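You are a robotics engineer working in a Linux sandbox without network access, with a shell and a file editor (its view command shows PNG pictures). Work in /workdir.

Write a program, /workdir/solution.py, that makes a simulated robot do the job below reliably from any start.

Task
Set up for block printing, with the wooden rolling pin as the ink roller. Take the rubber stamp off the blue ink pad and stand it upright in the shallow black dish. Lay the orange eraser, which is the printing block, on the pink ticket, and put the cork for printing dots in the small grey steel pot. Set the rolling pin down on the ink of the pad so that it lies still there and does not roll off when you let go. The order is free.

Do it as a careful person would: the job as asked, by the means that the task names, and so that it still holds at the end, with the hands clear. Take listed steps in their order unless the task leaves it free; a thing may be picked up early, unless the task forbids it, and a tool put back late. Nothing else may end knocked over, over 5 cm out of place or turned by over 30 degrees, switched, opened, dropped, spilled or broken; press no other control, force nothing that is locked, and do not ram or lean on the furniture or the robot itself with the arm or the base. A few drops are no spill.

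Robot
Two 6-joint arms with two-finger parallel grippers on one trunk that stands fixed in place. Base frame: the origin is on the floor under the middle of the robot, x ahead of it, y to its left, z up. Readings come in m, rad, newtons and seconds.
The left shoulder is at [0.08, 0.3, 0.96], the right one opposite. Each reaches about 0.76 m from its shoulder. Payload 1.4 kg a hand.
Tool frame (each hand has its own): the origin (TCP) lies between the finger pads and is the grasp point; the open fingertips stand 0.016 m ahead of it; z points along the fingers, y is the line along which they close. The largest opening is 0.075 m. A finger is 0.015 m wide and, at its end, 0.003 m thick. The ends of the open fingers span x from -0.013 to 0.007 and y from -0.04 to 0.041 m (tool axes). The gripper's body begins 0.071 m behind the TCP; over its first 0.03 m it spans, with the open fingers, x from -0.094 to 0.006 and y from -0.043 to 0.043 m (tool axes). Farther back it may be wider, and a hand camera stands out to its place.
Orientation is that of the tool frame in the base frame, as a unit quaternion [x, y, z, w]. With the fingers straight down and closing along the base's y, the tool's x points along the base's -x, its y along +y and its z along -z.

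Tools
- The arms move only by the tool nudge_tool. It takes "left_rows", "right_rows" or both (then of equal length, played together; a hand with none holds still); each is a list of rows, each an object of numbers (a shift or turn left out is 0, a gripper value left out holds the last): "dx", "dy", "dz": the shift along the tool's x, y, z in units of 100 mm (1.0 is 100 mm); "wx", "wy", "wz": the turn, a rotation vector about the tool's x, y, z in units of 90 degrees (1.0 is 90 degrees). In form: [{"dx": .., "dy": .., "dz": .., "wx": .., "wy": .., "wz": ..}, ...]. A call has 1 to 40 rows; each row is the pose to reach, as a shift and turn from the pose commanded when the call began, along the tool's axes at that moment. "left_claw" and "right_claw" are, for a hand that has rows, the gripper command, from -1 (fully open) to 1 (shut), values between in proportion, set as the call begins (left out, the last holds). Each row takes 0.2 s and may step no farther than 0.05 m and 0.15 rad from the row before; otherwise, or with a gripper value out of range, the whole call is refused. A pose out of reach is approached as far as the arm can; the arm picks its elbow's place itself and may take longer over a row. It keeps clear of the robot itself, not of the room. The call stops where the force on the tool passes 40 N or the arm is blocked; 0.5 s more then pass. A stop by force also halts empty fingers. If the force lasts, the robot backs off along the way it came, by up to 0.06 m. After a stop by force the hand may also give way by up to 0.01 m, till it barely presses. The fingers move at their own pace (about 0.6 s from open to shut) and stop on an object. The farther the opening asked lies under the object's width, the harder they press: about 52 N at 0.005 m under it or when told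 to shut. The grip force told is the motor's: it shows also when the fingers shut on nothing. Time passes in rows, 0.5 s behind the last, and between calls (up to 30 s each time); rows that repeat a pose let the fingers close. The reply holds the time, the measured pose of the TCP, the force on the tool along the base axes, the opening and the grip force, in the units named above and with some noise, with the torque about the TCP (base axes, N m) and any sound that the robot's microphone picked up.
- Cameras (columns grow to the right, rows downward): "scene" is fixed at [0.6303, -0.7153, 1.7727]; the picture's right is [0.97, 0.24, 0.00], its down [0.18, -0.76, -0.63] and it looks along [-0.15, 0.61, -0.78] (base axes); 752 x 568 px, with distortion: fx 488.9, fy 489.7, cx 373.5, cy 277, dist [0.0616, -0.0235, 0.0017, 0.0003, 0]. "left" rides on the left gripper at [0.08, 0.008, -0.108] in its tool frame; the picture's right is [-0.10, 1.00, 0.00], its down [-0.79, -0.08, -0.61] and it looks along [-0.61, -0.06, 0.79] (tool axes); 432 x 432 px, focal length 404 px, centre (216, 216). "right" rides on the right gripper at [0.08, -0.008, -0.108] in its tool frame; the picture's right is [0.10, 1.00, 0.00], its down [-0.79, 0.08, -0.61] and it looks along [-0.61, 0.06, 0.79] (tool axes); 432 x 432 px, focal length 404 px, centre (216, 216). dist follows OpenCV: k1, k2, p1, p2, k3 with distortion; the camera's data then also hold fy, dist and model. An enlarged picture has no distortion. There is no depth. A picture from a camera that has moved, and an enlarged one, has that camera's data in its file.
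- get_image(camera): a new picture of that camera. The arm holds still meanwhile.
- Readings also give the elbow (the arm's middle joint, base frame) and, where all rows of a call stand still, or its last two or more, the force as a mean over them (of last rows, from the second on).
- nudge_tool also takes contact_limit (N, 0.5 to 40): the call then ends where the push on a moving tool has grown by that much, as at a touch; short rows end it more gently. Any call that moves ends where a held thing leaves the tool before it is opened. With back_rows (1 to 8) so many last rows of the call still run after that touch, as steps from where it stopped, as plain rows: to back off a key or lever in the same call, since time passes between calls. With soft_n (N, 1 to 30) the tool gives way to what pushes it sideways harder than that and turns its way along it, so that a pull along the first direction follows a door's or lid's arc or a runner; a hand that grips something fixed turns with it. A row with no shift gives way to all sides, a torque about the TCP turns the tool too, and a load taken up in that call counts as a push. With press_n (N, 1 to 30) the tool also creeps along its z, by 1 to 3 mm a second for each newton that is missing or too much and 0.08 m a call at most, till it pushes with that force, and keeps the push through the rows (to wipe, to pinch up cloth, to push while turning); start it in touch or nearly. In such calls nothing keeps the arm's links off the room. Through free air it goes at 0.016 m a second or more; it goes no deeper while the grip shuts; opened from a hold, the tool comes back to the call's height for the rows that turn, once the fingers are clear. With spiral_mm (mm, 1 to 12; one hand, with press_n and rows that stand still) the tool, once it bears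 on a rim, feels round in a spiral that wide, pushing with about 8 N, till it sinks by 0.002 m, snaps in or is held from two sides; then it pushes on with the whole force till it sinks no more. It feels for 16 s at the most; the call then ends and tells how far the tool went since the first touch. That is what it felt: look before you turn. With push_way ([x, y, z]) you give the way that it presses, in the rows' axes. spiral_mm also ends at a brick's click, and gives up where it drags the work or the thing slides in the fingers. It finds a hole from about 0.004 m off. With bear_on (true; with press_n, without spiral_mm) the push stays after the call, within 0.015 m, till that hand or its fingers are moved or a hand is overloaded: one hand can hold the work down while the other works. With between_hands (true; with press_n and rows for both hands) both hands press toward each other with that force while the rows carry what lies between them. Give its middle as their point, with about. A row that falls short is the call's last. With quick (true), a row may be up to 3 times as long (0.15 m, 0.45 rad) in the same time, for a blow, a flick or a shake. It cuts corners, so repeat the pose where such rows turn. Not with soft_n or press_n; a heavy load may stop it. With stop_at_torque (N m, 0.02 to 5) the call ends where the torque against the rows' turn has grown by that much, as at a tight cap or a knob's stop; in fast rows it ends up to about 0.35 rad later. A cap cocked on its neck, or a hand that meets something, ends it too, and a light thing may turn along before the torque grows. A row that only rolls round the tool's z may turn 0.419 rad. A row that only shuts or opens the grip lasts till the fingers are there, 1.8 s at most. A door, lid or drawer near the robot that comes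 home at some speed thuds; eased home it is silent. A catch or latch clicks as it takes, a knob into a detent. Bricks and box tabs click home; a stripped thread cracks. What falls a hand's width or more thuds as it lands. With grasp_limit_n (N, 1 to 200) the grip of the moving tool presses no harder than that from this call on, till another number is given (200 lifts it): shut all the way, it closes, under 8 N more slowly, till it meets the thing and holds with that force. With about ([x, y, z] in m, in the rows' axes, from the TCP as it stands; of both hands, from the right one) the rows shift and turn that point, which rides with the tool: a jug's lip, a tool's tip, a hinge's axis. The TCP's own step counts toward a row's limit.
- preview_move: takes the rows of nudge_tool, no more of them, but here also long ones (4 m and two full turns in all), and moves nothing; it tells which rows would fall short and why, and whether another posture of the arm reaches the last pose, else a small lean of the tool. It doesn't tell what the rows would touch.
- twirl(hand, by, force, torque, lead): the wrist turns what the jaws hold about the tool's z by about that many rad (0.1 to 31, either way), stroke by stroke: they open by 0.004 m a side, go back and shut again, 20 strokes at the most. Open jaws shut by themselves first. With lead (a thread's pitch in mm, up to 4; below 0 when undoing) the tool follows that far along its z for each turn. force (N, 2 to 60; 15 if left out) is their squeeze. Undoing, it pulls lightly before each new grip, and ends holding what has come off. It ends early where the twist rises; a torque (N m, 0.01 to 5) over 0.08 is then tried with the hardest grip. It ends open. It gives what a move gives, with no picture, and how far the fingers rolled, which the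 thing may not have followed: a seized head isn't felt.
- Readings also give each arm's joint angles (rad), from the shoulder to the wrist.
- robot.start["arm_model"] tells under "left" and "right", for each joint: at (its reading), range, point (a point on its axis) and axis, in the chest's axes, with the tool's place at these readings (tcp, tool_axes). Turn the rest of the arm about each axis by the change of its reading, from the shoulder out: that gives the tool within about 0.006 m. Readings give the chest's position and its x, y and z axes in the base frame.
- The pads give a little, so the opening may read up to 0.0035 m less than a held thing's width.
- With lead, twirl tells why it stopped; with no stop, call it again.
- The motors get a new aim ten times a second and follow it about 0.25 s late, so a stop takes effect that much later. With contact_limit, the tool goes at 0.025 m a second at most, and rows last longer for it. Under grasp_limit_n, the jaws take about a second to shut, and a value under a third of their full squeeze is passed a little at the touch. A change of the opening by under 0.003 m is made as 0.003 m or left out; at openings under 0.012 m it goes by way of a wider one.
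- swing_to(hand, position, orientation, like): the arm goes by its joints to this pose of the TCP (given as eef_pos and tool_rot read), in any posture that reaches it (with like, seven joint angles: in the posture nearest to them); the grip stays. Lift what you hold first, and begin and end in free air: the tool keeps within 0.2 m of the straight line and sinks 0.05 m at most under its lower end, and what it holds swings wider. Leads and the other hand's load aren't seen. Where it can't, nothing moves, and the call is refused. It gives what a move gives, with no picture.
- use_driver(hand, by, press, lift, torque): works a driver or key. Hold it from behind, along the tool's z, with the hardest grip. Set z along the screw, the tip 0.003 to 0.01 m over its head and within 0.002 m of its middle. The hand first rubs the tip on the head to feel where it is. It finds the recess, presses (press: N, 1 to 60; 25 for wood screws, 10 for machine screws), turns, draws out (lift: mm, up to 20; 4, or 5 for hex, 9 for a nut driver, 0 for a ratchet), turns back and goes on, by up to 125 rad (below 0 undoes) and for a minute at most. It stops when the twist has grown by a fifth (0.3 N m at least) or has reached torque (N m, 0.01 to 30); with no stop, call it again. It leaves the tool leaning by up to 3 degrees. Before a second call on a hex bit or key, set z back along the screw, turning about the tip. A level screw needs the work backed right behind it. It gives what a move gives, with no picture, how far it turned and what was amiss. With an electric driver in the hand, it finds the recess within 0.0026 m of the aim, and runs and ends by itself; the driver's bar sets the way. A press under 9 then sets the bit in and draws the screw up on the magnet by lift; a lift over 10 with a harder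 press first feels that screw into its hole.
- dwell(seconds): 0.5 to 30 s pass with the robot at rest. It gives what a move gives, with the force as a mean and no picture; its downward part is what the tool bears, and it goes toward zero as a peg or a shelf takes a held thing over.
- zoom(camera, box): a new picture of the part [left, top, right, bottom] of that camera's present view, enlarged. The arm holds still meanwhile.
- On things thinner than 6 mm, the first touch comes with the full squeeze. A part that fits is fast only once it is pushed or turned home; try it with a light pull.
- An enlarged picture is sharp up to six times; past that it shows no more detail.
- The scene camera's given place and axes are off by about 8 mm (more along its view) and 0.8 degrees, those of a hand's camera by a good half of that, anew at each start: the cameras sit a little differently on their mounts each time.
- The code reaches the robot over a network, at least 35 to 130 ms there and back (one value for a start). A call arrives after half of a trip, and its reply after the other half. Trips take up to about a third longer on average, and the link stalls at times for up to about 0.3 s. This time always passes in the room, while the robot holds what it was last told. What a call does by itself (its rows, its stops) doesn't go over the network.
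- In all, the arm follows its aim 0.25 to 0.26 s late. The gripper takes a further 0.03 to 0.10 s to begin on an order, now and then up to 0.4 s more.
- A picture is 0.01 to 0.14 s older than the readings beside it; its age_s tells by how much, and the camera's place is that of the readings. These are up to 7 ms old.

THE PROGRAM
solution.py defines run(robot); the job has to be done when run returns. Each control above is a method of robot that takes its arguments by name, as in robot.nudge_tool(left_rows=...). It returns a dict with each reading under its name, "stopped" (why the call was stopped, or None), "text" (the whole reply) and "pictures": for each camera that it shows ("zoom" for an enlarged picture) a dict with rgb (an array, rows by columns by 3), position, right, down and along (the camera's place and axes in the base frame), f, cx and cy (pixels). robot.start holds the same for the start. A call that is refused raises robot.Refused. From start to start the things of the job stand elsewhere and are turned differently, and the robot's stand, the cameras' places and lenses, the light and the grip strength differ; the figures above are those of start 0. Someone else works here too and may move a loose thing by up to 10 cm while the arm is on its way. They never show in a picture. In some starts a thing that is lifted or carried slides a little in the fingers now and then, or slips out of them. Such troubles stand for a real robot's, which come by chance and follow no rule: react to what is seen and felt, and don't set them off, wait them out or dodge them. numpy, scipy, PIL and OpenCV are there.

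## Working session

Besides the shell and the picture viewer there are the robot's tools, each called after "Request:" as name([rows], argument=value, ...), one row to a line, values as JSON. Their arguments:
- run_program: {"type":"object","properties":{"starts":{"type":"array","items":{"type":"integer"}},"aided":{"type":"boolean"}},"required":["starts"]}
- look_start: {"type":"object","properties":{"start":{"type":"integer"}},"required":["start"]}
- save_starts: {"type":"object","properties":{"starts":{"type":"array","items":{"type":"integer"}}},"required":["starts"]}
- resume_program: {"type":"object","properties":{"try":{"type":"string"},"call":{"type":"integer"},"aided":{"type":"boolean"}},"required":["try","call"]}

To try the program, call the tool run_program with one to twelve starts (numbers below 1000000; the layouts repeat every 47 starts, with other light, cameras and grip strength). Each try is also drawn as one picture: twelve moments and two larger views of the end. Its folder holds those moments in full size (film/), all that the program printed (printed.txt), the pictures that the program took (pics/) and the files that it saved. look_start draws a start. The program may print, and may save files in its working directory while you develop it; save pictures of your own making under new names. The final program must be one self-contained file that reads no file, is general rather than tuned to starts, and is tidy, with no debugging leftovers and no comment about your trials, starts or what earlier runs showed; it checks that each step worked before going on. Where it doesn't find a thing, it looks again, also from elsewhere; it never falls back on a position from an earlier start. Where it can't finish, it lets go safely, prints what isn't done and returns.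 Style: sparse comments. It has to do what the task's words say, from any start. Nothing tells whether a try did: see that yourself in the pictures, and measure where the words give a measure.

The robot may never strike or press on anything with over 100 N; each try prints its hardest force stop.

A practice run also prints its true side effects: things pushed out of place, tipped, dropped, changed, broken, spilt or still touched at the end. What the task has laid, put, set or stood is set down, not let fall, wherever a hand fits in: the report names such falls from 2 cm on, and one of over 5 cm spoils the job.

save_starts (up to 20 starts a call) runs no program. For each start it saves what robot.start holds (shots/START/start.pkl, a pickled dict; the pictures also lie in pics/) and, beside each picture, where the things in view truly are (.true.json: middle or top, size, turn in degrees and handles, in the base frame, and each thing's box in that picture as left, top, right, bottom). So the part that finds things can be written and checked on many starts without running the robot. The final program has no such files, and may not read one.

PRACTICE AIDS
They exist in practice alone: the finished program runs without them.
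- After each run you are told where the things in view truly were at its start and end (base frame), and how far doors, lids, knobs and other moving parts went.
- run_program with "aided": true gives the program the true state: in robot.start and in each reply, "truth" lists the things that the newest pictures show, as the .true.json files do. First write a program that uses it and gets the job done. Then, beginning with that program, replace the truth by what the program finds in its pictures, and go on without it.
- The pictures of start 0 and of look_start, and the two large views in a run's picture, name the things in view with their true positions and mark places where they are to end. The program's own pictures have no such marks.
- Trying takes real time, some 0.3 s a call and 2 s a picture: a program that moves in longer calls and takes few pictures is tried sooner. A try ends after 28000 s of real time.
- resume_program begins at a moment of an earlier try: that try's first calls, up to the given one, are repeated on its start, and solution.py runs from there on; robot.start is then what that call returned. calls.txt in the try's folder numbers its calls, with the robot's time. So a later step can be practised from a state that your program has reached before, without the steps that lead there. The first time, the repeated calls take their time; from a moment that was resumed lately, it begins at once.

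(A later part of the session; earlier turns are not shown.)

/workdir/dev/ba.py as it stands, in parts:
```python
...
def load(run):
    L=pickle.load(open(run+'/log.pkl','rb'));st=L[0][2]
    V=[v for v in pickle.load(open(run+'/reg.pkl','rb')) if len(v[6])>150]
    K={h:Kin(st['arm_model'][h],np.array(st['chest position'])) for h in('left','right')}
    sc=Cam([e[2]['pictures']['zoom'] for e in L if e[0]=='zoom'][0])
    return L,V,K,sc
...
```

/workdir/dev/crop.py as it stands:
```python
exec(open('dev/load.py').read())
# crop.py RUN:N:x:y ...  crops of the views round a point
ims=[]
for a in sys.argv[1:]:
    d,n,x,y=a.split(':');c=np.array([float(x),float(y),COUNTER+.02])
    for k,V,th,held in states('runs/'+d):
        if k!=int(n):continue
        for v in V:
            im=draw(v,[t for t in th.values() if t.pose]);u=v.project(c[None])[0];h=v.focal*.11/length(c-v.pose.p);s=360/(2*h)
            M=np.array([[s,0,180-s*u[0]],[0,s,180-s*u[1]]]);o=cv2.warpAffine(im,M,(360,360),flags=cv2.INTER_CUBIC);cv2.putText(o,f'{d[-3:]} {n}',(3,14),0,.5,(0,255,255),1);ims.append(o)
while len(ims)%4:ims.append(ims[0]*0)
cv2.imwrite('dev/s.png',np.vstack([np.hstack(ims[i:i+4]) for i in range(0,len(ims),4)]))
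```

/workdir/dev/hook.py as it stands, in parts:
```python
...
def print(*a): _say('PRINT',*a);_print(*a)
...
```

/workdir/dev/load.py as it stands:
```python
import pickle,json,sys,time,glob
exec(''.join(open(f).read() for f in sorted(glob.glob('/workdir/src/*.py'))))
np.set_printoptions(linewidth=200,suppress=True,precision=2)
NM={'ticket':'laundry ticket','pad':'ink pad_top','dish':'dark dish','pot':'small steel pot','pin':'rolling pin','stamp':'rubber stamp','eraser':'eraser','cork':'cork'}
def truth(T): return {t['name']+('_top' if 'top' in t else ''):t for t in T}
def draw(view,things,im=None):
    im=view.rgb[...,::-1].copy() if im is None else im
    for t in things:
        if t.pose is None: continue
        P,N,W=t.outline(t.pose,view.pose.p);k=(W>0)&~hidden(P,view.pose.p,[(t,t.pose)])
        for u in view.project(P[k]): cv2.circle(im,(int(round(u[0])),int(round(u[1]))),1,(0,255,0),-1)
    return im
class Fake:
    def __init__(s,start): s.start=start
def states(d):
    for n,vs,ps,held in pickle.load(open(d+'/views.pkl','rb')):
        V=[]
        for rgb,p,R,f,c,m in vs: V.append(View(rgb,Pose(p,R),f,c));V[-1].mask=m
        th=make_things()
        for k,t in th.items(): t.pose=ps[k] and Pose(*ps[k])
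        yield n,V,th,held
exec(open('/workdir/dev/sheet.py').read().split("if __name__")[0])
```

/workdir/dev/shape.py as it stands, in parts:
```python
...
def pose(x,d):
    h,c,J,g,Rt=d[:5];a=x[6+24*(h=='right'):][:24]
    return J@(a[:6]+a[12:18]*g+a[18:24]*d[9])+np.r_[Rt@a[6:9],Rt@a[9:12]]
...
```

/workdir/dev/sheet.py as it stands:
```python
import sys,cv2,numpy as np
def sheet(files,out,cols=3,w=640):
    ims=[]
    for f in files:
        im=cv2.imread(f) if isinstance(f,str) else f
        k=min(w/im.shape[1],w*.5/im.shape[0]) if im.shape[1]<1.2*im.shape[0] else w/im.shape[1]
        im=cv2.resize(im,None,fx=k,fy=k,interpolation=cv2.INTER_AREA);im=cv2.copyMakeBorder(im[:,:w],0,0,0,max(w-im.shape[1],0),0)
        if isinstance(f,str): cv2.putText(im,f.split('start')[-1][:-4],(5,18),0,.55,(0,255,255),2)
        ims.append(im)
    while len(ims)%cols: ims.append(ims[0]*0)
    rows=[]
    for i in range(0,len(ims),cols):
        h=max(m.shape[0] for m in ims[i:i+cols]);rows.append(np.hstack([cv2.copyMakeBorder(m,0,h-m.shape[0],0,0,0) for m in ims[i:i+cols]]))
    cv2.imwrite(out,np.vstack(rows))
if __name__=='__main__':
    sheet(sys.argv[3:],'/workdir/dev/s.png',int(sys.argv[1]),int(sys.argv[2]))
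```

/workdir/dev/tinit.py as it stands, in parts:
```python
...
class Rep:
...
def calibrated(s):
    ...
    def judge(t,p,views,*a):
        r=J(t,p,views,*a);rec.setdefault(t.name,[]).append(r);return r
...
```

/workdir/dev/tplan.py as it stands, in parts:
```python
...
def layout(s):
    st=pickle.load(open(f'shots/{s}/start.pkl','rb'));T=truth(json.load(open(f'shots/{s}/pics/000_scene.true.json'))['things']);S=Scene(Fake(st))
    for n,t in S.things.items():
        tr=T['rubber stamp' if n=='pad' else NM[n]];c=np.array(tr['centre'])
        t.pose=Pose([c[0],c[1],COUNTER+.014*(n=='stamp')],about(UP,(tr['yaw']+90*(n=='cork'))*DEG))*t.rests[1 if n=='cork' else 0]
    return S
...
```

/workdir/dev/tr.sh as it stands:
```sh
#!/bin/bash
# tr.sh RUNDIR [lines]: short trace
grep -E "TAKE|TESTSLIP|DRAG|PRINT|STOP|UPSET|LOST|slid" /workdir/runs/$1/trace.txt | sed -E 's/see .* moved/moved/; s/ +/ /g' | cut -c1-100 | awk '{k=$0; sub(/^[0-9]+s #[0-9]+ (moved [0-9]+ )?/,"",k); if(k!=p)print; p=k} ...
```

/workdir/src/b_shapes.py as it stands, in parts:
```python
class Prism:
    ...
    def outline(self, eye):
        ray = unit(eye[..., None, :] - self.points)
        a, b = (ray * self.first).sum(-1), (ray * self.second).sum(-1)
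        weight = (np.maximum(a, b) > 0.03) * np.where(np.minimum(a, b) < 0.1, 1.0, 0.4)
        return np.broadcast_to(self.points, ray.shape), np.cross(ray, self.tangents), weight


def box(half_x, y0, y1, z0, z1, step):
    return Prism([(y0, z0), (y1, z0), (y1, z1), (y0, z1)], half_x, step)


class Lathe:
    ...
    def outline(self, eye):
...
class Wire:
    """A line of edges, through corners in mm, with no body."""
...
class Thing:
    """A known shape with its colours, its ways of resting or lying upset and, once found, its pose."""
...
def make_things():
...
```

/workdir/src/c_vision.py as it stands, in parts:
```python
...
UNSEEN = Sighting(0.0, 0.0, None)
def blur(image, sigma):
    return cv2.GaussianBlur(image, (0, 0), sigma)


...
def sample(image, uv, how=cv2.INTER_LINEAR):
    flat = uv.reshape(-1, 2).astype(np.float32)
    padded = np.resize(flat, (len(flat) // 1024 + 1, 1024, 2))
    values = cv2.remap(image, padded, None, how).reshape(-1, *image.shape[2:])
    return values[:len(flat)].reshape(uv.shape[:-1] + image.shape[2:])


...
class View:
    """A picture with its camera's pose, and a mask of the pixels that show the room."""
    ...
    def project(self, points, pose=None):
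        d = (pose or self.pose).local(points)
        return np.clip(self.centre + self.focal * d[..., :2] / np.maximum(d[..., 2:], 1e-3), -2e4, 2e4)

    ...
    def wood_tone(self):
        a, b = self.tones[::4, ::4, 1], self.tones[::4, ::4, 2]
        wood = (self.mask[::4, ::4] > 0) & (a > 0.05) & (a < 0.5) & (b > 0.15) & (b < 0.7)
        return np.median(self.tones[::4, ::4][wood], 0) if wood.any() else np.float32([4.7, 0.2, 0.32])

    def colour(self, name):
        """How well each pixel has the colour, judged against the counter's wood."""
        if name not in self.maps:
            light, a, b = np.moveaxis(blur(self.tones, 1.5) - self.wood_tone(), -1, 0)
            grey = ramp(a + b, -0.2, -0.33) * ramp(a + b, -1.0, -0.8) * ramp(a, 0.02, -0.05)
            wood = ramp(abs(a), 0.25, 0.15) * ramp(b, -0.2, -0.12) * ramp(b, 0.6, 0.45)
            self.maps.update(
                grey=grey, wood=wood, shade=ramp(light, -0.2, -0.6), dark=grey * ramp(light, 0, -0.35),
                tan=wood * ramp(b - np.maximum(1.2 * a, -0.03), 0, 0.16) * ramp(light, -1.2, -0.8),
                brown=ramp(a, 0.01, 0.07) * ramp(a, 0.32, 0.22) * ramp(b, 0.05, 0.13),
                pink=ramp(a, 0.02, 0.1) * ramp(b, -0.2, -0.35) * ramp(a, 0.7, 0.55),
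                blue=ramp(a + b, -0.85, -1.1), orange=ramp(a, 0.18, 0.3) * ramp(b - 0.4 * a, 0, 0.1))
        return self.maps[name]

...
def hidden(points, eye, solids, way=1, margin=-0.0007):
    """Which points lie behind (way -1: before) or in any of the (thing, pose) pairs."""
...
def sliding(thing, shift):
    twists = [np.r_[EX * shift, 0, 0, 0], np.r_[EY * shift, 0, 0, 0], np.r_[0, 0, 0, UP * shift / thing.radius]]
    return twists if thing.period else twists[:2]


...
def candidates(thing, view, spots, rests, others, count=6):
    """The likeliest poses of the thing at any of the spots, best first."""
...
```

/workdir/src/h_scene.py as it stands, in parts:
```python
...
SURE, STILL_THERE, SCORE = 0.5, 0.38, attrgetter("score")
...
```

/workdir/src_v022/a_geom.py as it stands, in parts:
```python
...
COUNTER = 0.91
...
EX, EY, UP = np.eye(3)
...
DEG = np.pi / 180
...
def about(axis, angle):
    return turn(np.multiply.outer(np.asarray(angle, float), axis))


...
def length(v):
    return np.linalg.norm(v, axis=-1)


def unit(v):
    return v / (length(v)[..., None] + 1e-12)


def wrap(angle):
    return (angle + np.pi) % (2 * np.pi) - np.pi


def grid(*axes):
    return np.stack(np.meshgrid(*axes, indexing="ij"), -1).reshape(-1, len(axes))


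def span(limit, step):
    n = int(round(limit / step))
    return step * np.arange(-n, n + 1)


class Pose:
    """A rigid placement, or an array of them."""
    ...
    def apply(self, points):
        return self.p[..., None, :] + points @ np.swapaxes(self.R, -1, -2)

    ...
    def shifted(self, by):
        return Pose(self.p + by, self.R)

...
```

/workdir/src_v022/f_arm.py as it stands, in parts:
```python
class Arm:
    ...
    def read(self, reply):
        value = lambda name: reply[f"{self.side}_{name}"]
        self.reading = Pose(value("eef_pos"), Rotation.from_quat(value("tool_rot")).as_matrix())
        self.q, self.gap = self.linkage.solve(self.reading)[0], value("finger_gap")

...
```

```bash
cd /workdir; dev/tr.sh 024_start333 | cut -c1-200 | grep -v "settle\|  reg" | head -90
```

```text
119s #52 TAKE stamp right 1.2/1.3 h-29 l0 t50 [ 515.6 -115.8 982.9] gap 55
189s #96 TAKE cork left 0.6/1.5 h-38 l4 t30 [402.1 63.4 928.6] gap 39
256s #130 moved 1 LOST ['cork']
269s #138 TAKE eraser left 4.6/4.7 h-1 l-8 t50 [695.7 159.1 928.2] gap 41
287s #147 DRAG eraser left 19.6 h-50 l50 t40 [762.9 209.3 926.6] [ -65. -112.6 0. ]
338s #177 DRAG eraser left 6.3 h-75 l55 t40 [753.8 99.2 925.6] [-125.6 -33.6 0. ]
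393s #205 TAKE eraser left 0.8/0.8 h-6 l0 t40 [592.2 49.2 926.4] gap 42
463s #251 TAKE pin right 0.1/0.2 h-93 l0 t-15 [ 422.3 -229. 938.5] gap 75
502s #274 slid [ -5.4 0. -11.5 -0. -2. 0. ]
```

```bash
cd /workdir; python3 dev/crop.py 024_start333:52:.74:.158 024_start333:138:.74:.158 024_start333:144:.74:.158 024_start333:147:.74:.158 024_start333:151:.74:.158 024_start333:154:.74:.158; grep -n "#1[345][0-9] " runs/024_start333/trace.txt | cut -c1-200
```

```text
60:256s #130   reg 279 [ 0.8 -0.4  0.6 -0.2 -0.1  0.1]
61:256s #130 PEEK [488.5 244.4 960. ] True
62:256s #130   see tic 0.91/0.8 pot 0.71/0.9>0.71 moved 1  LOST ['cork']
63:269s #138   see tic 0.95/1.0>0.95 pad 0.75/1.0>0.75 dis 0.62/1.0>0.62 pot 0.73/1.0>0.72 pin 0.66/1.0>0.66 sta 0.73/1.0>0.75 era 0.59/1.0>0.59 moved 0  
64:269s #138 TAKE eraser left 4.6/4.7 h-1 l-8 t50 [695.7 159.1 928.2] gap 41
65:273s #139   grip 41 -> 41.4 shift [-0.7  0.1 -0. ]
66:284s #143   reg 258 [-0.8  0.3 -1.1  0.   0.1  0.2]
67:284s #144   see tic 0.94/1.0 pad 0.82/0.4 pot 0.67/0.8 pin 0.64/0.2 era 0.57/1.0 moved 0  
68:287s #146   reg 149 [-0.6  0.3 -0.6 -0.   0.2  0.1]
69:287s #147   see tic 0.94/0.7 pad 0.84/0.4 pot 0.77/0.7 pin 0.61/0.2 era 0.59/1.9>0.65 moved 24  
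70:287s #147 DRAG eraser left 19.6 h-50 l50 t40 [762.9 209.3 926.6] [ -65.  -112.6    0. ]
71:291s #148   grip 0 -> 0.0 shift [-0.5 -0.1 -6.8]
72:296s #150   reg 110 [-0.8  0.9 -0.9 -0.   0.3  0.1]
73:296s #151   see tic 0.94/1.0 pad 0.87/0.3 pot 0.80/0.7 pin 0.67/0.1 era 0.61/1.3 moved 0  
74:299s #153   reg 289 [-1.   0.8  1.2 -0.   0.1  0.1]
75:299s #154   see tic 0.94/0.7 pad 0.88/0.3 pin 0.64/0.1 era 0.59/2.0>0.58 moved 0  
76:304s #157   settle 3.2 4.1 1.3
77:307s #159   settle 4.4 1.2
```

View /workdir/dev/s.png

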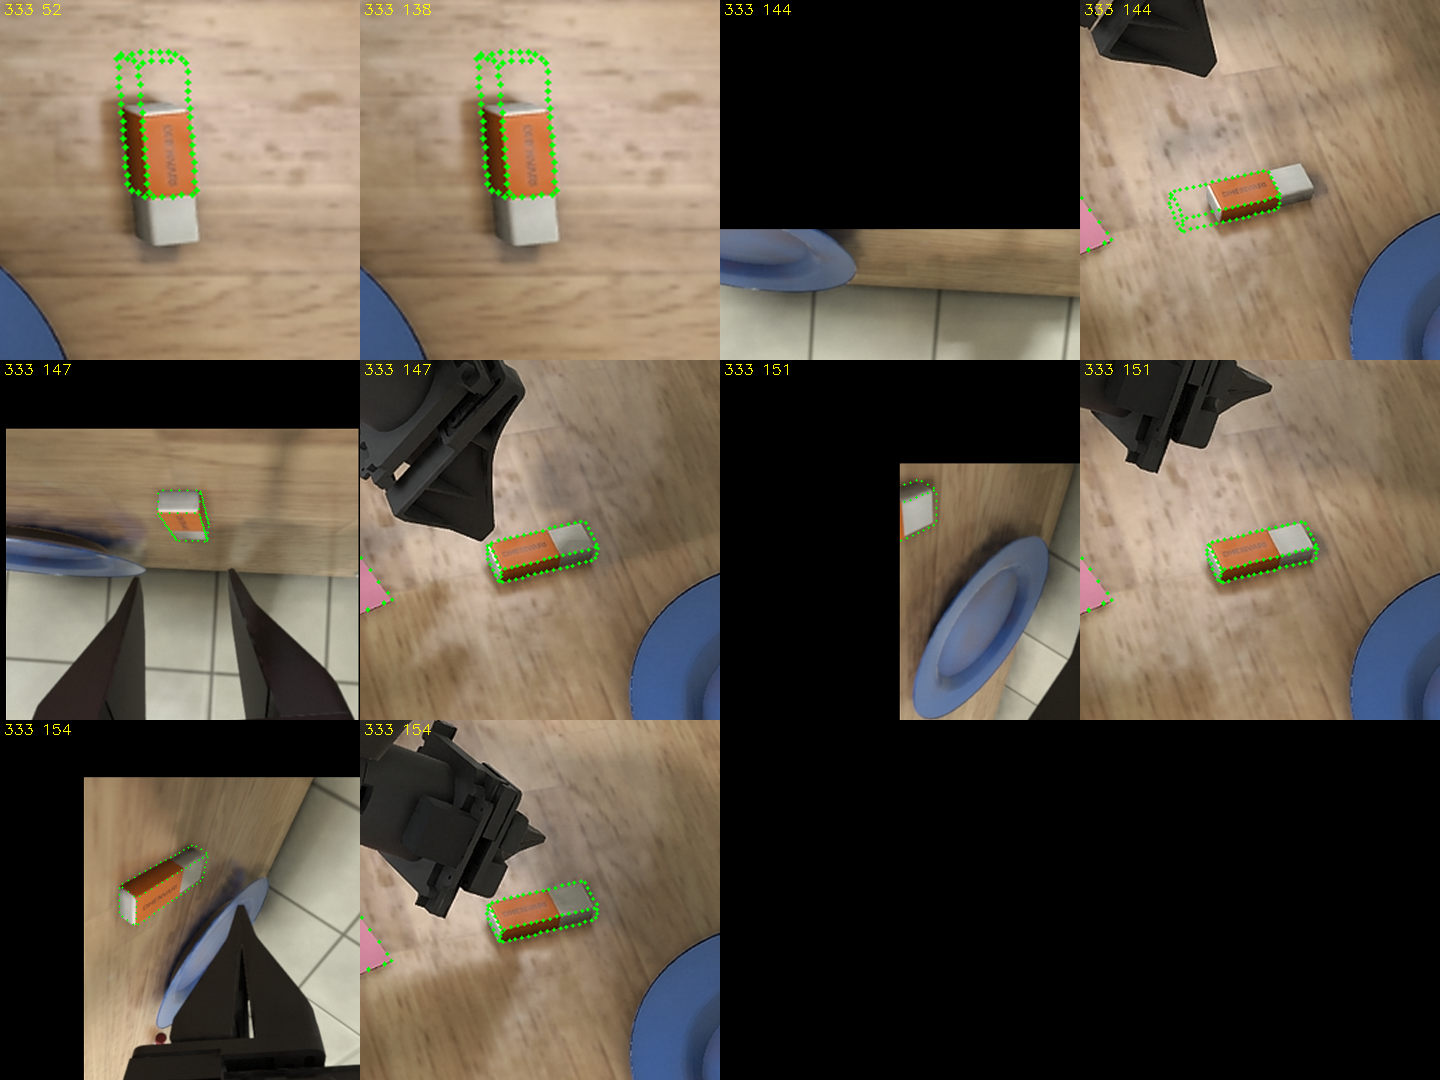

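```bash
cd /workdir; cat dev/load.py; python3 dev/te.py 024_start333:138:.762:.158:5 024_start333:138:.74:.158:185; cat dev/tinit2.py
```

```text
import pickle,json,sys,time,glob
exec(''.join(open(f).read() for f in sorted(glob.glob('/workdir/src/*.py'))))
np.set_printoptions(linewidth=200,suppress=True,precision=2)
NM={'ticket':'laundry ticket','pad':'ink pad_top','dish':'dark dish','pot':'small steel pot','pin':'rolling pin','stamp':'rubber stamp','eraser':'eraser','cork':'cork'}
def truth(T): return {t['name']+('_top' if 'top' in t else ''):t for t in T}
def draw(view,things,im=None):
    im=view.rgb[...,::-1].copy() if im is None else im
    for t in things:
        if t.pose is None: continue
        P,N,W=t.outline(t.pose,view.pose.p);k=(W>0)&~hidden(P,view.pose.p,[(t,t.pose)])
        for u in view.project(P[k]): cv2.circle(im,(int(round(u[0])),int(round(u[1]))),1,(0,255,0),-1)
    return im
class Fake:
    def __init__(s,start): s.start=start
def states(d):
    for n,vs,ps,held in pickle.load(open(d+'/views.pkl','rb')):
        V=[]
        for rgb,p,R,f,c,m in vs: V.append(View(rgb,Pose(p,R),f,c));V[-1].mask=m
        th=make_things()
        for k,t in th.items(): t.pose=ps[k] and Pose(*ps[k])
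        yield n,V,th,held
exec(open('/workdir/dev/sheet.py').read().split("if __name__")[0])
024_start333:138:.762:.158:5 flat 0.58 edges 0.61 [747.64 159.45 918.  ] 5
024_start333:138:.762:.158:5 side 0.62 edges 0.61 [744.73 155.27 923.  ] 5
024_start333:138:.74:.158:185 flat 0.48 edges 0.47 [732.87 158.55 918.  ] -174
024_start333:138:.74:.158:185 side 0.46 edges 0.68 [738.87 154.65 923.  ] -175
exec(open('dev/tinit.py').read().split("if __name__=='__main__':\n  J")[0])
for s in map(int,sys.argv[1:]):
    S,V=calibrated(s);T=layout(s%47).things;rec={};J=judge;S.spots=counter_spots(V[0])
    for t in S.things.values():t.pose=None;t.score=0
    def judge(t,p,views,*a):
        r=J(t,p,views,*a);rec.setdefault(t.name,[]).append(r);return r
    for t in S.things.values():S.locate(t,V[:1],True)
    judge=J;o=f'{s:3d}'
    chart=grain(V[0],S.placed())[0];H=[v for v in V[1:] if register(chart,v,S.placed(),False)]
    o+=f' {len(H)}'
    for n,t in S.things.items():
        e=lambda r:length((r.pose.p-T[n].pose.p)[:2]);sc=lambda r:r.score*ramp(r.seen,.15,.4)
        g=max([r for r in rec.get(n,[]) if e(r)<.025],key=sc,default=UNSEEN);b=max([r for r in rec.get(n,[]) if e(r)>=.035],key=sc,default=UNSEEN)
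        def close(r):
            if not r.pose:return ''
            W=sorted([v for v in H if v.shows(v.project(r.pose.p[None]))[0] and v.grain_at(r.pose.p)<.0015],key=lambda v:v.grain_at(r.pose.p))[:2]
            return f'({J(t,r.pose,W,sliding(t,.004),S.others(t)).score*100:.0f}x{len(W)})' if W else '()'
        if g.score-sc(b)<.15:o+=f' {n[:3]} {g.score*100:.0f}{close(g)}/{sc(b)*100:.0f}{close(b)}'+('' if t.pose and length((t.pose.p-T[n].pose.p)[:2])<.025 else '!!')
    print(o,flush=True)
    m=V[0].rgb[...,::-1].copy();u=V[0].project(S.spots).astype(int);cv2.polylines(m,[cv2.convexHull(u)],True,(0,255,0),6);cv2.imwrite(f'dev/cal/{s}.png',cv2.resize(m,(200,100),interpolation=cv2.INTER_AREA))
```

View /workdir/dev/s.png

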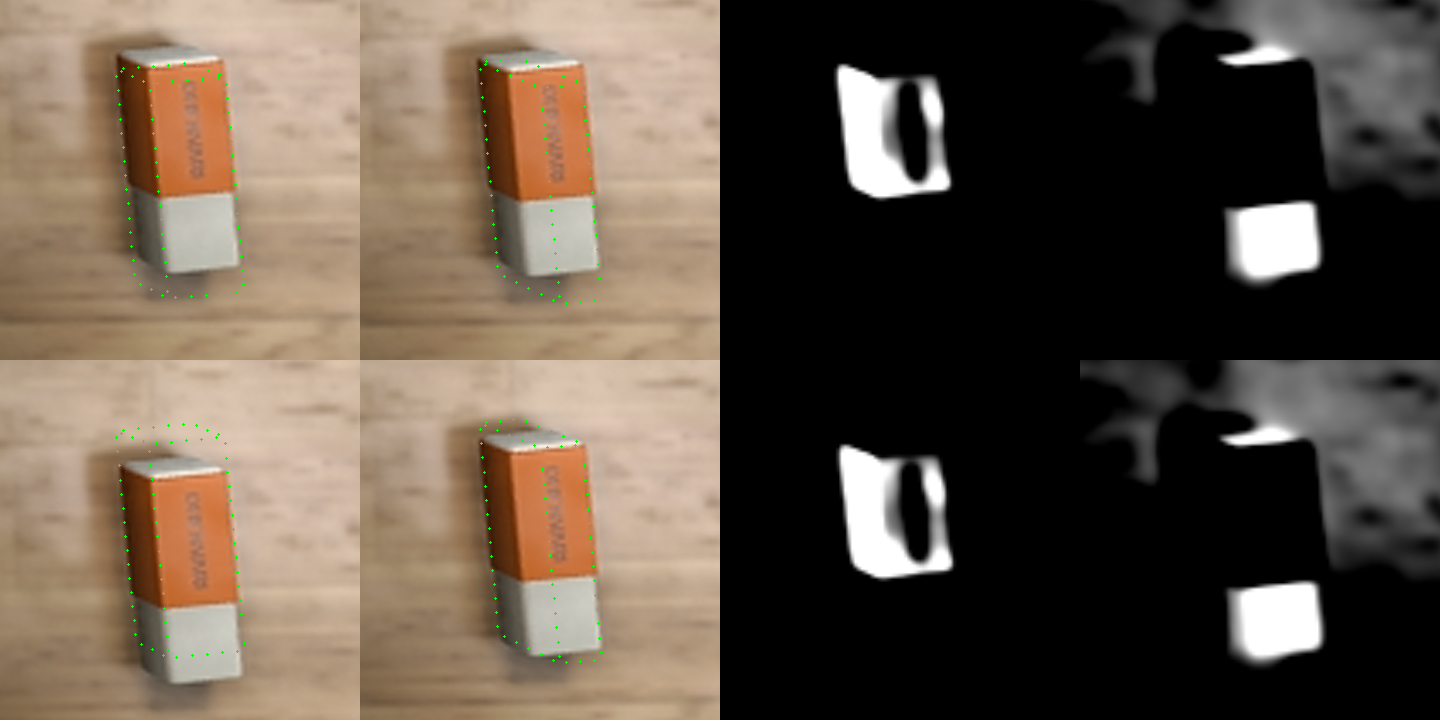

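```bash
cd /workdir; sed -n 1,40p dev/tinit.py | cut -c1-220; ls dev/cal | head -100 | tr '\n' ' '
```

```text
exec(open('dev/tplan.py').read().split("if __name__")[0])
import os
cv2.setNumThreads(1)
class Rep:
    Refused=KeyError
    def __init__(s,f):s.start,s.Z,s.G=pickle.load(open(f,'rb'))
    def zoom(s,**k):return s.Z.pop(0)
    def get_image(s,**k):return s.G.pop(0)
Arm.follow=lambda *a:None
def calibrated(s):
    R=Rep(f'dev/cal/{s}.pkl');S=Scene(R)
    for a in S.arms:a.q=PARKED;a.gap=.075
    f=f'dev/cal/{s}.err'
    if os.path.exists(f):
        S.twist,E=pickle.load(open(f,'rb'));tiles=S.tiles()
        for a,(e,p,Q) in zip(S.arms,E):a.errors=e;a.tip=Pose(p,Q)
        V=[mosaic(tiles)]+[a.picture(R.G.pop(0)['pictures'][a.side])[1] for a in S.arms for _ in range(6)]
    else:
        V=[];S.find_all=V.extend;S.calibrate();del S.find_all
        pickle.dump((S.twist,[(a.errors,a.tip.p,a.tip.R) for a in S.arms]),open(f,'wb'))
    return S,V
if __name__=='__main__':
  J=judge
  for s in map(int,sys.argv[1:]):
    S,V=calibrated(s);T=layout(s%47).things;rec={}
    def judge(t,p,views,*a):
        r=J(t,p,views,*a);rec.setdefault(t.name,[]).append(r);return r
    t0=time.process_time();S.find_all(V);dt=time.process_time()-t0;judge=J;o=f'{s:3d} {dt:.0f}s';off=[]
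    for n,t in S.things.items():
        e=lambda r:length((r.pose.p-T[n].pose.p)[:2]);sc=lambda r:r.score*ramp(r.seen,.15,.4)
        g=max([r for r in rec.get(n,[]) if e(r)<.025],key=sc,default=UNSEEN);b=max([sc(r) for r in rec.get(n,[]) if e(r)>=.035],default=0)
        o+=f' {n[:3]} {g.score*100:.0f}/{b*100:.0f}/{g.seen:.0f}'+('' if t.pose and length((t.pose.p-T[n].pose.p)[:2])<.025 else '!!')
        if g.pose:off.append((g.pose.p-T[n].pose.p)[:2])
    print(o,np.round(np.median(off,0)*1e3),flush=True)
    m=V[0].rgb[...,::-1].copy();u=V[0].project(S.spots).astype(int);cv2.polylines(m,[cv2.convexHull(u)],True,(0,255,0),5);cv2.imwrite(f'dev/cal/{s}.png',cv2.resize(m,(240,120),interpolation=cv2.INTER_AREA))
100.err 100.pkl 100.png 101.err 101.pkl 101.png 102.err 102.pkl 102.png 103.err 103.pkl 103.png 105.err 105.pkl 105.png 106.err 106.pkl 106.png 107.err 107.pkl 107.png 108.err 108.pkl 108.png 111.err 111.pkl 111.png 112.err 112.pkl 112.png 141.err 141.pkl 141.png 158.err 158.pkl 158.png 170.err 170.pkl 170.png 173.err 173.pkl 173.png 176.err 176.pkl 176.png 183.err 183.pkl 183.png 185.err 185.pkl 185.png 188.err 188.pkl 188.png 191.err 191.pkl 191.png 192.err 192.pkl 192.png 193.err 193.pkl 193.png 195.err 195.pkl 195.png 203.err 203.pkl 203.png 214.err 214.pkl 214.png 217.err 217.pkl 217.png 233.err 233.pkl 233.png 240.err 240.pkl 240.png 264.err 264.pkl 264.png 282.err 282.pkl 282.png 285.err 285.pkl 285.png 286.err 286.pkl 286.png 289.err 289.pkl 289.png 293.err 293.pkl 293.png 295.err 
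```

```bash
cd /workdir; cat > dev/teo.py <<'EOF'
exec(open('dev/tinit.py').read().split("if __name__=='__main__':\n  J")[0])
ims=[];out={}
for s in sorted(int(os.path.basename(f)[:-4]) for f in glob.glob('dev/cal/*.err')):
    S,V=calibrated(s);v=V[0];T=layout(s%47).things;t=S.things['eraser'];p=T['eraser'].pose
    out[s]=(v.rgb,v.pose.p,v.pose.R,v.focal,v.centre,v.mask,{n:(x.pose.p,x.pose.R) for n,x in T.items()})
pickle.dump(out,open('dev/mos.pkl','wb'))
EOF
time python3 dev/teo.py
cat > dev/teo2.py <<'EOF'
exec(open('dev/load.py').read())
D=pickle.load(open('dev/mos.pkl','rb'));ims=[]
for s,(rgb,p,R,f,c,m,T) in D.items():
    v=View(rgb,Pose(p,R),f,c);v.mask=m;t=make_things()['eraser'];t.pose=Pose(*T['eraser'])
    r=max((judge(t,t.pose.shifted([dx,dy,0]),[v],sliding(t,.006),[]) for dx,dy in grid(span(.005,.005),span(.005,.005))),key=SCORE);t.pose=r.pose
    tone=blur(v.tones,1.5)-v.wood_tone()
    o=sample(tone,v.project(t.pose.apply(t.paint[0][2])));g=sample(tone,v.project(t.pose.apply(t.paint[1][2])))
    print(s,f'{r.score:.2f}',np.median(o,0),np.median(g,0),f"{sample(v.colour('orange'),v.project(t.pose.apply(t.paint[0][2]))).mean():.2f} {sample(v.colour('grey'),v.project(t.pose.apply(t.paint[1][2]))).mean():.2f}")
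    u=v.project(t.pose.p[None])[0];M=np.array([[1.5,0,80-1.5*u[0]],[0,1.5,80-1.5*u[1]]])
    im=cv2.warpAffine(rgb[...,::-1],M,(160,160),flags=cv2.INTER_CUBIC)
    P,N,W=t.outline(t.pose,v.pose.p);kk=(W>0)&~hidden(P,v.pose.p,[(t,t.pose)])
    for w in v.project(P[kk])@M[:,:2].T+M[:,2]:im[int(np.clip(w[1],0,159)),int(np.clip(w[0],0,159))]=(0,255,0)
    cv2.putText(im,str(s),(2,12),0,.4,(0,255,255));ims.append(im)
while len(ims)%8:ims.append(ims[0]*0)
cv2.imwrite('dev/s.png',np.vstack([np.hstack(ims[i:i+8]) for i in range(0,len(ims),8)]))
EOF
python3 dev/teo2.py
```

```text
48 0.83 [-0.22  0.43  0.59] [ 0.48 -0.18 -0.24] 1.00 1.00
49 0.83 [-0.17  0.42  0.64] [ 0.53 -0.18 -0.25] 1.00 1.00
53 0.85 [-0.27  0.44  0.75] [ 0.52 -0.19 -0.25] 1.00 1.00
55 0.76 [-0.45  0.43  0.56] [ 0.2  -0.17 -0.19] 1.00 1.00
57 0.70 [-0.36  0.44  0.85] [ 0.17 -0.08 -0.11] 0.67 0.50
58 0.79 [-0.3   0.44  0.71] [ 0.38 -0.18 -0.24] 1.00 1.00
61 0.77 [-0.05  0.37  0.3 ] [ 0.52 -0.18 -0.26] 1.00 1.00
62 0.81 [-0.15  0.41  0.53] [ 0.52 -0.18 -0.25] 1.00 1.00
63 0.79 [-0.48  0.42  0.59] [ 0.22 -0.19 -0.2 ] 1.00 1.00
73 0.77 [-0.24  0.42  0.63] [ 0.47 -0.18 -0.24] 1.00 1.00
92 0.85 [-0.33  0.44  0.74] [ 0.36 -0.18 -0.24] 1.00 1.00
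96 0.82 [-0.11  0.39  0.53] [ 0.51 -0.18 -0.25] 1.00 1.00
100 0.78 [-0.23  0.44  0.77] [ 0.55 -0.18 -0.25] 1.00 1.00
101 0.78 [-0.33  0.45  0.74] [ 0.51 -0.17 -0.25] 1.00 1.00
102 0.83 [-0.47  0.45  0.65] [ 0.23 -0.18 -0.22] 1.00 1.00
103 0.50 [-0.09  0.21  0.17] [ 0.34 -0.12 -0.15] 0.50 0.50
105 0.79 [-0.26  0.43  0.78] [ 0.44 -0.18 -0.24] 1.00 1.00
106 0.78 [-0.33  0.44  0.7 ] [ 0.54 -0.2  -0.26] 1.00 1.00
107 0.79 [-0.13  0.41  0.6 ] [ 0.56 -0.18 -0.25] 1.00 1.00
108 0.81 [-0.2   0.42  0.67] [ 0.55 -0.19 -0.26] 1.00 1.00
111 0.87 [-0.24  0.43  0.74] [ 0.5  -0.18 -0.25] 1.00 1.00
112 0.90 [-0.29  0.44  0.79] [ 0.42 -0.18 -0.23] 1.00 1.00
141 0.85 [-0.26  0.45  0.72] [ 0.48 -0.18 -0.24] 1.00 1.00
158 0.84 [-0.19  0.42  0.69] [ 0.5  -0.19 -0.25] 1.00 1.00
170 0.86 [-0.19  0.41  0.47] [ 0.23 -0.18 -0.21] 1.00 1.00
173 0.82 [-0.24  0.44  0.79] [ 0.52 -0.19 -0.25] 1.00 1.00
176 0.83 [-0.21  0.41  0.76] [ 0.52 -0.18 -0.25] 1.00 1.00
183 0.78 [-0.16  0.4   0.66] [ 0.53 -0.17 -0.26] 1.00 1.00
185 0.79 [-0.23  0.43  0.67] [ 0.5  -0.19 -0.25] 1.00 1.00
188 0.81 [-0.22  0.43  0.72] [ 0.55 -0.2  -0.26] 1.00 1.00
191 0.83 [-0.23  0.43  0.7 ] [ 0.49 -0.18 -0.25] 1.00 1.00
192 0.78 [-0.2   0.43  0.59] [ 0.4  -0.17 -0.21] 1.00 1.00
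193 0.82 [-0.51  0.44  0.69] [ 0.31 -0.19 -0.22] 1.00 1.00
195 0.82 [-0.36  0.44  0.76] [ 0.48 -0.19 -0.25] 1.00 1.00
203 0.82 [-0.25  0.44  0.75] [ 0.48 -0.19 -0.24] 1.00 1.00
214 0.82 [-0.2   0.43  0.67] [ 0.53 -0.19 -0.24] 1.00 1.00
217 0.79 [-0.27  0.43  0.71] [ 0.29 -0.19 -0.21] 1.00 1.00
233 0.81 [-0.33  0.45  0.8 ] [ 0.38 -0.17 -0.24] 1.00 1.00
240 0.73 [-0.49  0.43  0.7 ] [ 0.34 -0.19 -0.23] 0.83 1.00
264 0.70 [-0.26  0.43  0.69] [ 0.11 -0.16 -0.16] 0.91 0.64
282 0.81 [-0.23  0.42  0.68] [ 0.51 -0.19 -0.25] 1.00 1.00
285 0.83 [-0.2   0.42  0.62] [ 0.5  -0.19 -0.25] 1.00 1.00
286 0.81 [-0.12  0.39  0.35] [ 0.4  -0.18 -0.24] 1.00 1.00
289 0.78 [-0.31  0.44  0.71] [ 0.52 -0.19 -0.26] 1.00 1.00
293 0.81 [-0.31  0.43  0.76] [ 0.38 -0.19 -0.23] 1.00 1.00
295 0.80 [-0.14  0.42  0.63] [ 0.57 -0.19 -0.25] 1.00 1.00
297 0.81 [-0.24  0.44  0.75] [ 0.51 -0.18 -0.25] 1.00 1.00
299 0.84 [-0.19  0.4   0.68] [ 0.5  -0.18 -0.25] 1.00 1.00
real	0m14.117s
user	0m13.099s
sys	0m1.011s
```

View /workdir/dev/s.png

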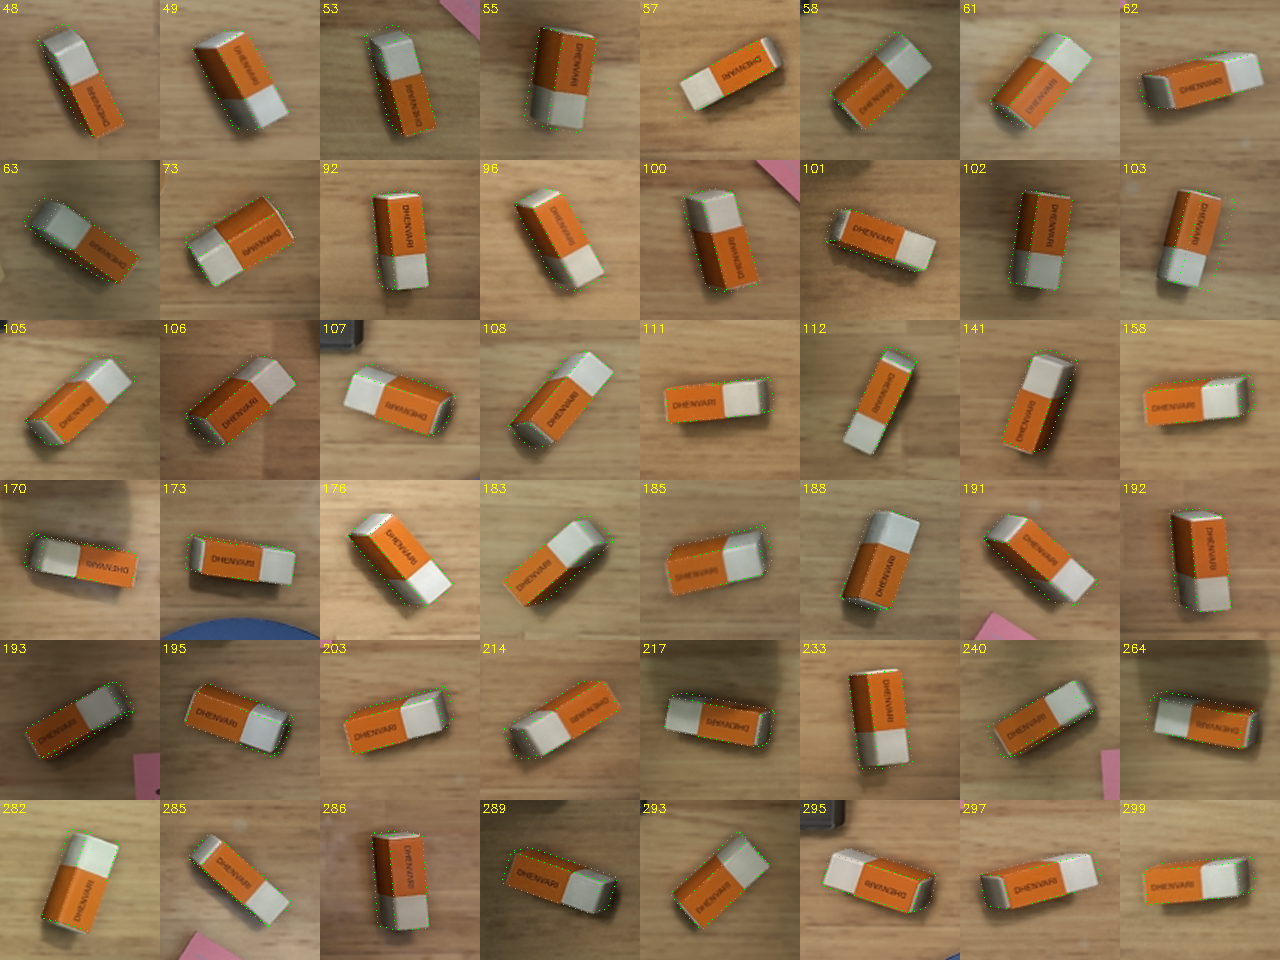

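```bash
cd /workdir; cat > dev/t1.py <<'EOF'
exec(open('dev/load.py').read())
for k,V,th,held in states('runs/024_start333'):
    if k in(52,138):
        v=V[0];t=th['eraser'];p=Pose([.745,.1595,.918],about(UP,5*DEG));tone=blur(v.tones,1.5)-v.wood_tone()
        print(sample(tone,v.project(p.apply(t.paint[0][2]))))
        t.pose=None;S=type('S',(),{})()
        spots=grid(np.arange(0.36, 0.86, 0.005), np.arange(-0.64, 0.64, 0.005), [COUNTER])
        others=[(o,o.pose) for o in th.values() if o.pose]
        for c in candidates(t,v,spots,t.rests,others):
            r=judge(t,c,[v],sliding(t,.008),others);print(f'{r.score:.2f}',r.pose.p*1e3,round(r.pose.yaw/DEG))
EOF
python3 dev/t1.py; sed -i 's/ramp(b - 0.4 \* a, 0, 0.1))/ramp(b - 0.4 * a, -0.2, -0.1))/' src/c_vision.py; grep -n "orange=" src/c_vision.py; python3 dev/t1.py
```

```text
[[-0.01  0.33  0.21]
 [-0.01  0.34  0.25]
 [ 0.    0.32  0.17]
 [ 0.02  0.32  0.19]
 [-0.13  0.35  0.34]
 [-0.05  0.32  0.24]]
0.57 [748.64 160.73 916.  ] 5
0.59 [719.27 158.55 916.  ] -176
0.45 [748.64 160.73 916.  ] -176
0.59 [740.   151.55 916.  ] 6
0.57 [744.27 153.35 916.  ] 22
0.40 [739.36 151.45 916.  ] -174
[[-0.01  0.33  0.21]
 [-0.01  0.34  0.25]
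 [ 0.    0.32  0.17]
 [ 0.02  0.32  0.19]
 [-0.13  0.35  0.34]
 [-0.05  0.32  0.25]]
0.57 [748.64 160.73 916.  ] 5
0.59 [719.27 158.55 916.  ] -174
0.45 [748.64 160.73 916.  ] -176
0.59 [740.   151.55 916.  ] 6
0.58 [744.27 153.78 916.  ] 21
0.40 [739.36 151.45 916.  ] -174
88:                blue=ramp(a + b, -0.85, -1.1), orange=ramp(a, 0.18, 0.3) * ramp(b - 0.4 * a, -0.2, -0.1))
[[-0.01  0.33  0.21]
 [-0.01  0.34  0.25]
 [ 0.    0.32  0.17]
 [ 0.02  0.32  0.19]
 [-0.13  0.35  0.34]
 [-0.05  0.32  0.24]]
0.62 [748.64 160.73 916.  ] 5
0.66 [719.27 158.55 916.  ] -176
0.48 [740.82 160.   916.  ] -176
0.67 [740.   151.55 916.  ] 6
0.75 [740.04 160.44 916.  ] 5
0.64 [744.42 153.25 916.  ] 21
[[-0.01  0.33  0.21]
 [-0.01  0.34  0.25]
 [ 0.    0.32  0.17]
 [ 0.02  0.32  0.19]
 [-0.13  0.35  0.34]
 [-0.05  0.32  0.25]]
0.62 [748.64 160.73 916.  ] 5
0.65 [719.27 158.55 916.  ] -174
0.48 [740.82 160.   916.  ] -176
0.67 [740.   151.55 916.  ] 6
0.75 [740.04 160.44 916.  ] 5
0.62 [746.89 154.85 916.  ] 22
```

```bash
cd /workdir; cat > dev/t2.py <<'EOF'
exec(open('dev/load.py').read())
cv2.setNumThreads(1)
D=pickle.load(open('dev/mos.pkl','rb'));data=[]
for s,(rgb,p,R,f,c,m,T) in D.items():
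    v=View(rgb,Pose(p,R),f,c);v.mask=m;data.append((s,v,Pose(*T['eraser'])))
for k,V,th,held in states('runs/024_start333'):
    if k==52:data.append((333,V[0],Pose([.740,.1604,.916],about(UP,5*DEG))))
def outline(self, eye):
    normals = np.cross(unit(eye[..., None, :] - self.skin), self.tangents)
    return np.broadcast_to(self.skin, normals.shape), normals, np.ones(normals.shape[:-1])
Wire.outline=outline
P0=[("orange", 0.7, grid([-25, -12, 2], [-6, 6], [6])),("grey", 0.3, grid([16, 25], [-6, 6], [6]))]
P1=P0+[("grey",-.25,grid([-42],[-6,6],[6]))]
B=box(0.031, -0.011, 0.011, -0.006, 0.006, 0.004)
W=Wire([(10,-11,-6),(10,-11,6),(10,11,6),(10,11,-6),(10,-11,-6)],.003)
for name,parts,paint in (('base',[B],P0),('neg',[B],P1),('wire',[B,W],P0),('both',[B,W],P1)):
    rows=[]
    for s,v,tp in data:
        t=Thing('eraser',parts,paint,2*np.pi)
        spots=grid(tp.p[0]+span(.06,.005),tp.p[1]+span(.06,.005),[COUNTER])
        R=[judge(t,c,[v],sliding(t,.008),[]) for c in candidates(t,v,spots,t.rests,[])]
        good=lambda r:length((r.pose.p-tp.p)[:2])<.012 and abs(wrap(r.pose.yaw-tp.yaw))<.25
        g=max([r for r in R if good(r)],key=SCORE,default=UNSEEN);b=max([r.score for r in R if not good(r)],default=0)
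        rows.append((s,g.score,b))
    r=np.array(rows);m=r[:,1]-r[:,2];o=np.argsort(m)[:5]
    print(name,f'true {np.median(r[:,1]):.2f} min {r[:,1].min():.2f} margin {np.median(m):.2f}',[(int(r[i,0]),round(r[i,1],2),round(m[i],2)) for i in o])
EOF
python3 dev/t2.py 2>&1 | sed 's/np.float64//g'
```

```text
(no output)
```

```bash
cd /workdir; python3 dev/t2.py > /tmp/o.txt 2>&1; echo rc $?; cat /tmp/o.txt; tail -5 dev/sheet.py
```

```text
rc 137
    for i in range(0,len(ims),cols):
        h=max(m.shape[0] for m in ims[i:i+cols]);rows.append(np.hstack([cv2.copyMakeBorder(m,0,h-m.shape[0],0,0,0) for m in ims[i:i+cols]]))
    cv2.imwrite(out,np.vstack(rows))
if __name__=='__main__':
    sheet(sys.argv[3:],'/workdir/dev/s.png',int(sys.argv[1]),int(sys.argv[2]))bash: 18968 Killed                     python3 dev/t2.py > /tmp/o.txt 2>&1
```

```bash
cd /workdir; cat > dev/t2.py <<'EOF'
exec(open('dev/load.py').read())
cv2.setNumThreads(1)
D=pickle.load(open('dev/mos.pkl','rb'))
def data():
    for s,(rgb,p,R,f,c,m,T) in D.items():
        v=View(rgb,Pose(p,R),f,c);v.mask=m;yield s,v,Pose(*T['eraser'])
    for k,V,th,held in states('runs/024_start333'):
        if k==52:yield 333,V[0],Pose([.740,.1604,.916],about(UP,5*DEG));return
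def outline(self, eye):
    normals = np.cross(unit(eye[..., None, :] - self.skin), self.tangents)
    return np.broadcast_to(self.skin, normals.shape), normals, np.ones(normals.shape[:-1])
Wire.outline=outline
P0=[("orange", 0.7, grid([-25, -12, 2], [-6, 6], [6])),("grey", 0.3, grid([16, 25], [-6, 6], [6]))]
P1=P0+[("grey",-.25,grid([-42],[-6,6],[6]))]
B=box(0.031, -0.011, 0.011, -0.006, 0.006, 0.004)
W=Wire([(10,-11,-6),(10,-11,6),(10,11,6),(10,11,-6),(10,-11,-6)],.003)
C=(('base',[B],P0),('neg',[B],P1),('wire',[B,W],P0),('both',[B,W],P1));rows={c[0]:[] for c in C}
for s,v,tp in data():
    for name,parts,paint in C:
        t=Thing('eraser',parts,paint,2*np.pi)
        spots=grid(tp.p[0]+span(.06,.005),tp.p[1]+span(.06,.005),[COUNTER])
        R=[judge(t,c,[v],sliding(t,.008),[]) for c in candidates(t,v,spots,t.rests,[])]
        good=lambda r:length((r.pose.p-tp.p)[:2])<.016 and abs(wrap(r.pose.yaw-tp.yaw))<.25
        g=max([r for r in R if good(r)],key=SCORE,default=UNSEEN);b=max([r.score for r in R if not good(r)],default=0)
        rows[name].append((s,g.score,b))
for name in rows:
    r=np.array(rows[name]);m=r[:,1]-r[:,2];o=np.argsort(m)[:5]
    print(name,f'true {np.median(r[:,1]):.2f} min {r[:,1].min():.2f} margin {np.median(m):.2f}',[(int(r[i,0]),round(r[i,1],2),round(m[i],2)) for i in o])
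EOF
time python3 dev/t2.py 2>&1 | sed 's/np.float64//g'
```

```text
base true 0.81 min 0.00 margin 0.20 [(289, (0.0), (-0.83)), (57, (0.71), (-0.2)), (333, (0.72), (0.06)), (103, (0.76), (0.09)), (233, (0.78), (0.12))]
neg true 0.80 min 0.00 margin 0.25 [(289, (0.0), (-0.83)), (57, (0.62), (-0.29)), (333, (0.64), (-0.0)), (233, (0.78), (0.12)), (192, (0.78), (0.13))]
wire true 0.80 min 0.00 margin 0.19 [(183, (0.0), (-0.8)), (106, (0.0), (-0.79)), (105, (0.4), (-0.4)), (57, (0.5), (-0.39)), (176, (0.76), (0.11))]
both true 0.80 min 0.00 margin 0.25 [(183, (0.0), (-0.8)), (106, (0.0), (-0.79)), (105, (0.4), (-0.4)), (57, (0.5), (-0.39)), (176, (0.76), (0.11))]
real	0m29.348s
user	0m51.598s
sys	0m0.804s
```

```bash
cd /workdir; for r in 024_start336 024_start344; do echo == $r; grep -n "TAKE eraser" -A16 runs/$r/trace.txt | grep -v "settle\|  reg\|  see" | cut -c1-170 | head -24; done; grep -i "fell\|slip\|drop" runs/024_start336/*.txt runs/024_start344/*.txt | cut -c1-220 | head
```

```text
== 024_start336
64:270s #137 TAKE eraser left 0.7/0.8 h72 l-5 t-15 [511.1 120.  929.2] gap 40
65-274s #138   grip 40 -> 39.800000000000004 shift [-0.2 -0.2  0.1]
76-301s #156   down h71 l-5 t-15 stop 5 at [-1.   0.3  4.8]
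77-304s #158   pressed at [ 2.  -0.4  1.6] aim -5 F [6.4, -0.1, 3.8]
78-306s #159   grip 0 -> 21.5 shift [-1.  -0.  -0.8]
79-306s #159   gripped gap 0.0215 hold [-1.3  0.  14.1]
80-307s #160 STOPPED stopped in row 5 (left hand): the held thing left the tool; the commanded pose is now the measured one
--
85:328s #171 TAKE eraser left 0.8/0.9 h-98 l3 t30 [513.  122.2 928.3] gap 46
86-332s #172   grip 46 -> 46.0 shift [ 0.1 -0.1  0.2]
97-359s #189   down h-99 l3 t30 stop 5 at [ 0.5 -0.   5.3]
98-363s #191   pressed at [ 0.5 -0.6  0.7] aim -5 F [9.9, -2.0, 5.4]
99-365s #192   grip 0 -> 21.1 shift [-1.4  0.7 -0.7]
100-365s #192   gripped gap 0.0211 hold [ 2.   0.  13.1]
== 024_start344
79:333s #164 TAKE eraser left 3.5/3.6 h-60 l8 t50 [658.2 166.5 928.5] gap 46
80-338s #165   grip 46 -> 46.6 shift [0.2 0.1 0. ]
91-362s #180   down h-58 l8 t50 stop 5 at [-0.7 -1.   4.2]
92-367s #183   pressed at [ 1.5 -0.3 -0.9] aim -8 F [5.5, 0.6, 3.6]
93-369s #184   grip 0 -> 21.2 shift [ 0.6  0.1 -1.1]
94-369s #184   gripped gap 0.0212 hold [ 4.  -0.  11.5]
95-372s #185 STOPPED stopped in row 7 (left hand): the held thing left the tool; the commanded pose is now the measured one
--
100:391s #195 TAKE eraser left 1.7/1.8 h-47 l3 t48 [656.8 160.1 926.7] gap 46
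101-396s #196   grip 46 -> 45.6 shift [ 0.4 -0.8  1. ]
112-423s #213   down h-46 l3 t48 stop 5 at [-0.7  0.3  3.8]
113-426s #215   pressed at [ 0.9  0.2 -0.3] aim -5 F [3.5, -0.2, 2.3]
114-429s #216   grip 0 -> 21.2 shift [ 0.4 -0.4 -0.2]
115-429s #216   gripped gap 0.0212 hold [ 3.2  0.  11.7]
runs/024_start336/printed.txt:the eraser has slipped out
runs/024_start336/trace.txt:314s #162 PRINT the eraser has slipped out
runs/024_start344/printed.txt:the eraser has slipped out
runs/024_start344/trace.txt:379s #187 PRINT the eraser has slipped out
```

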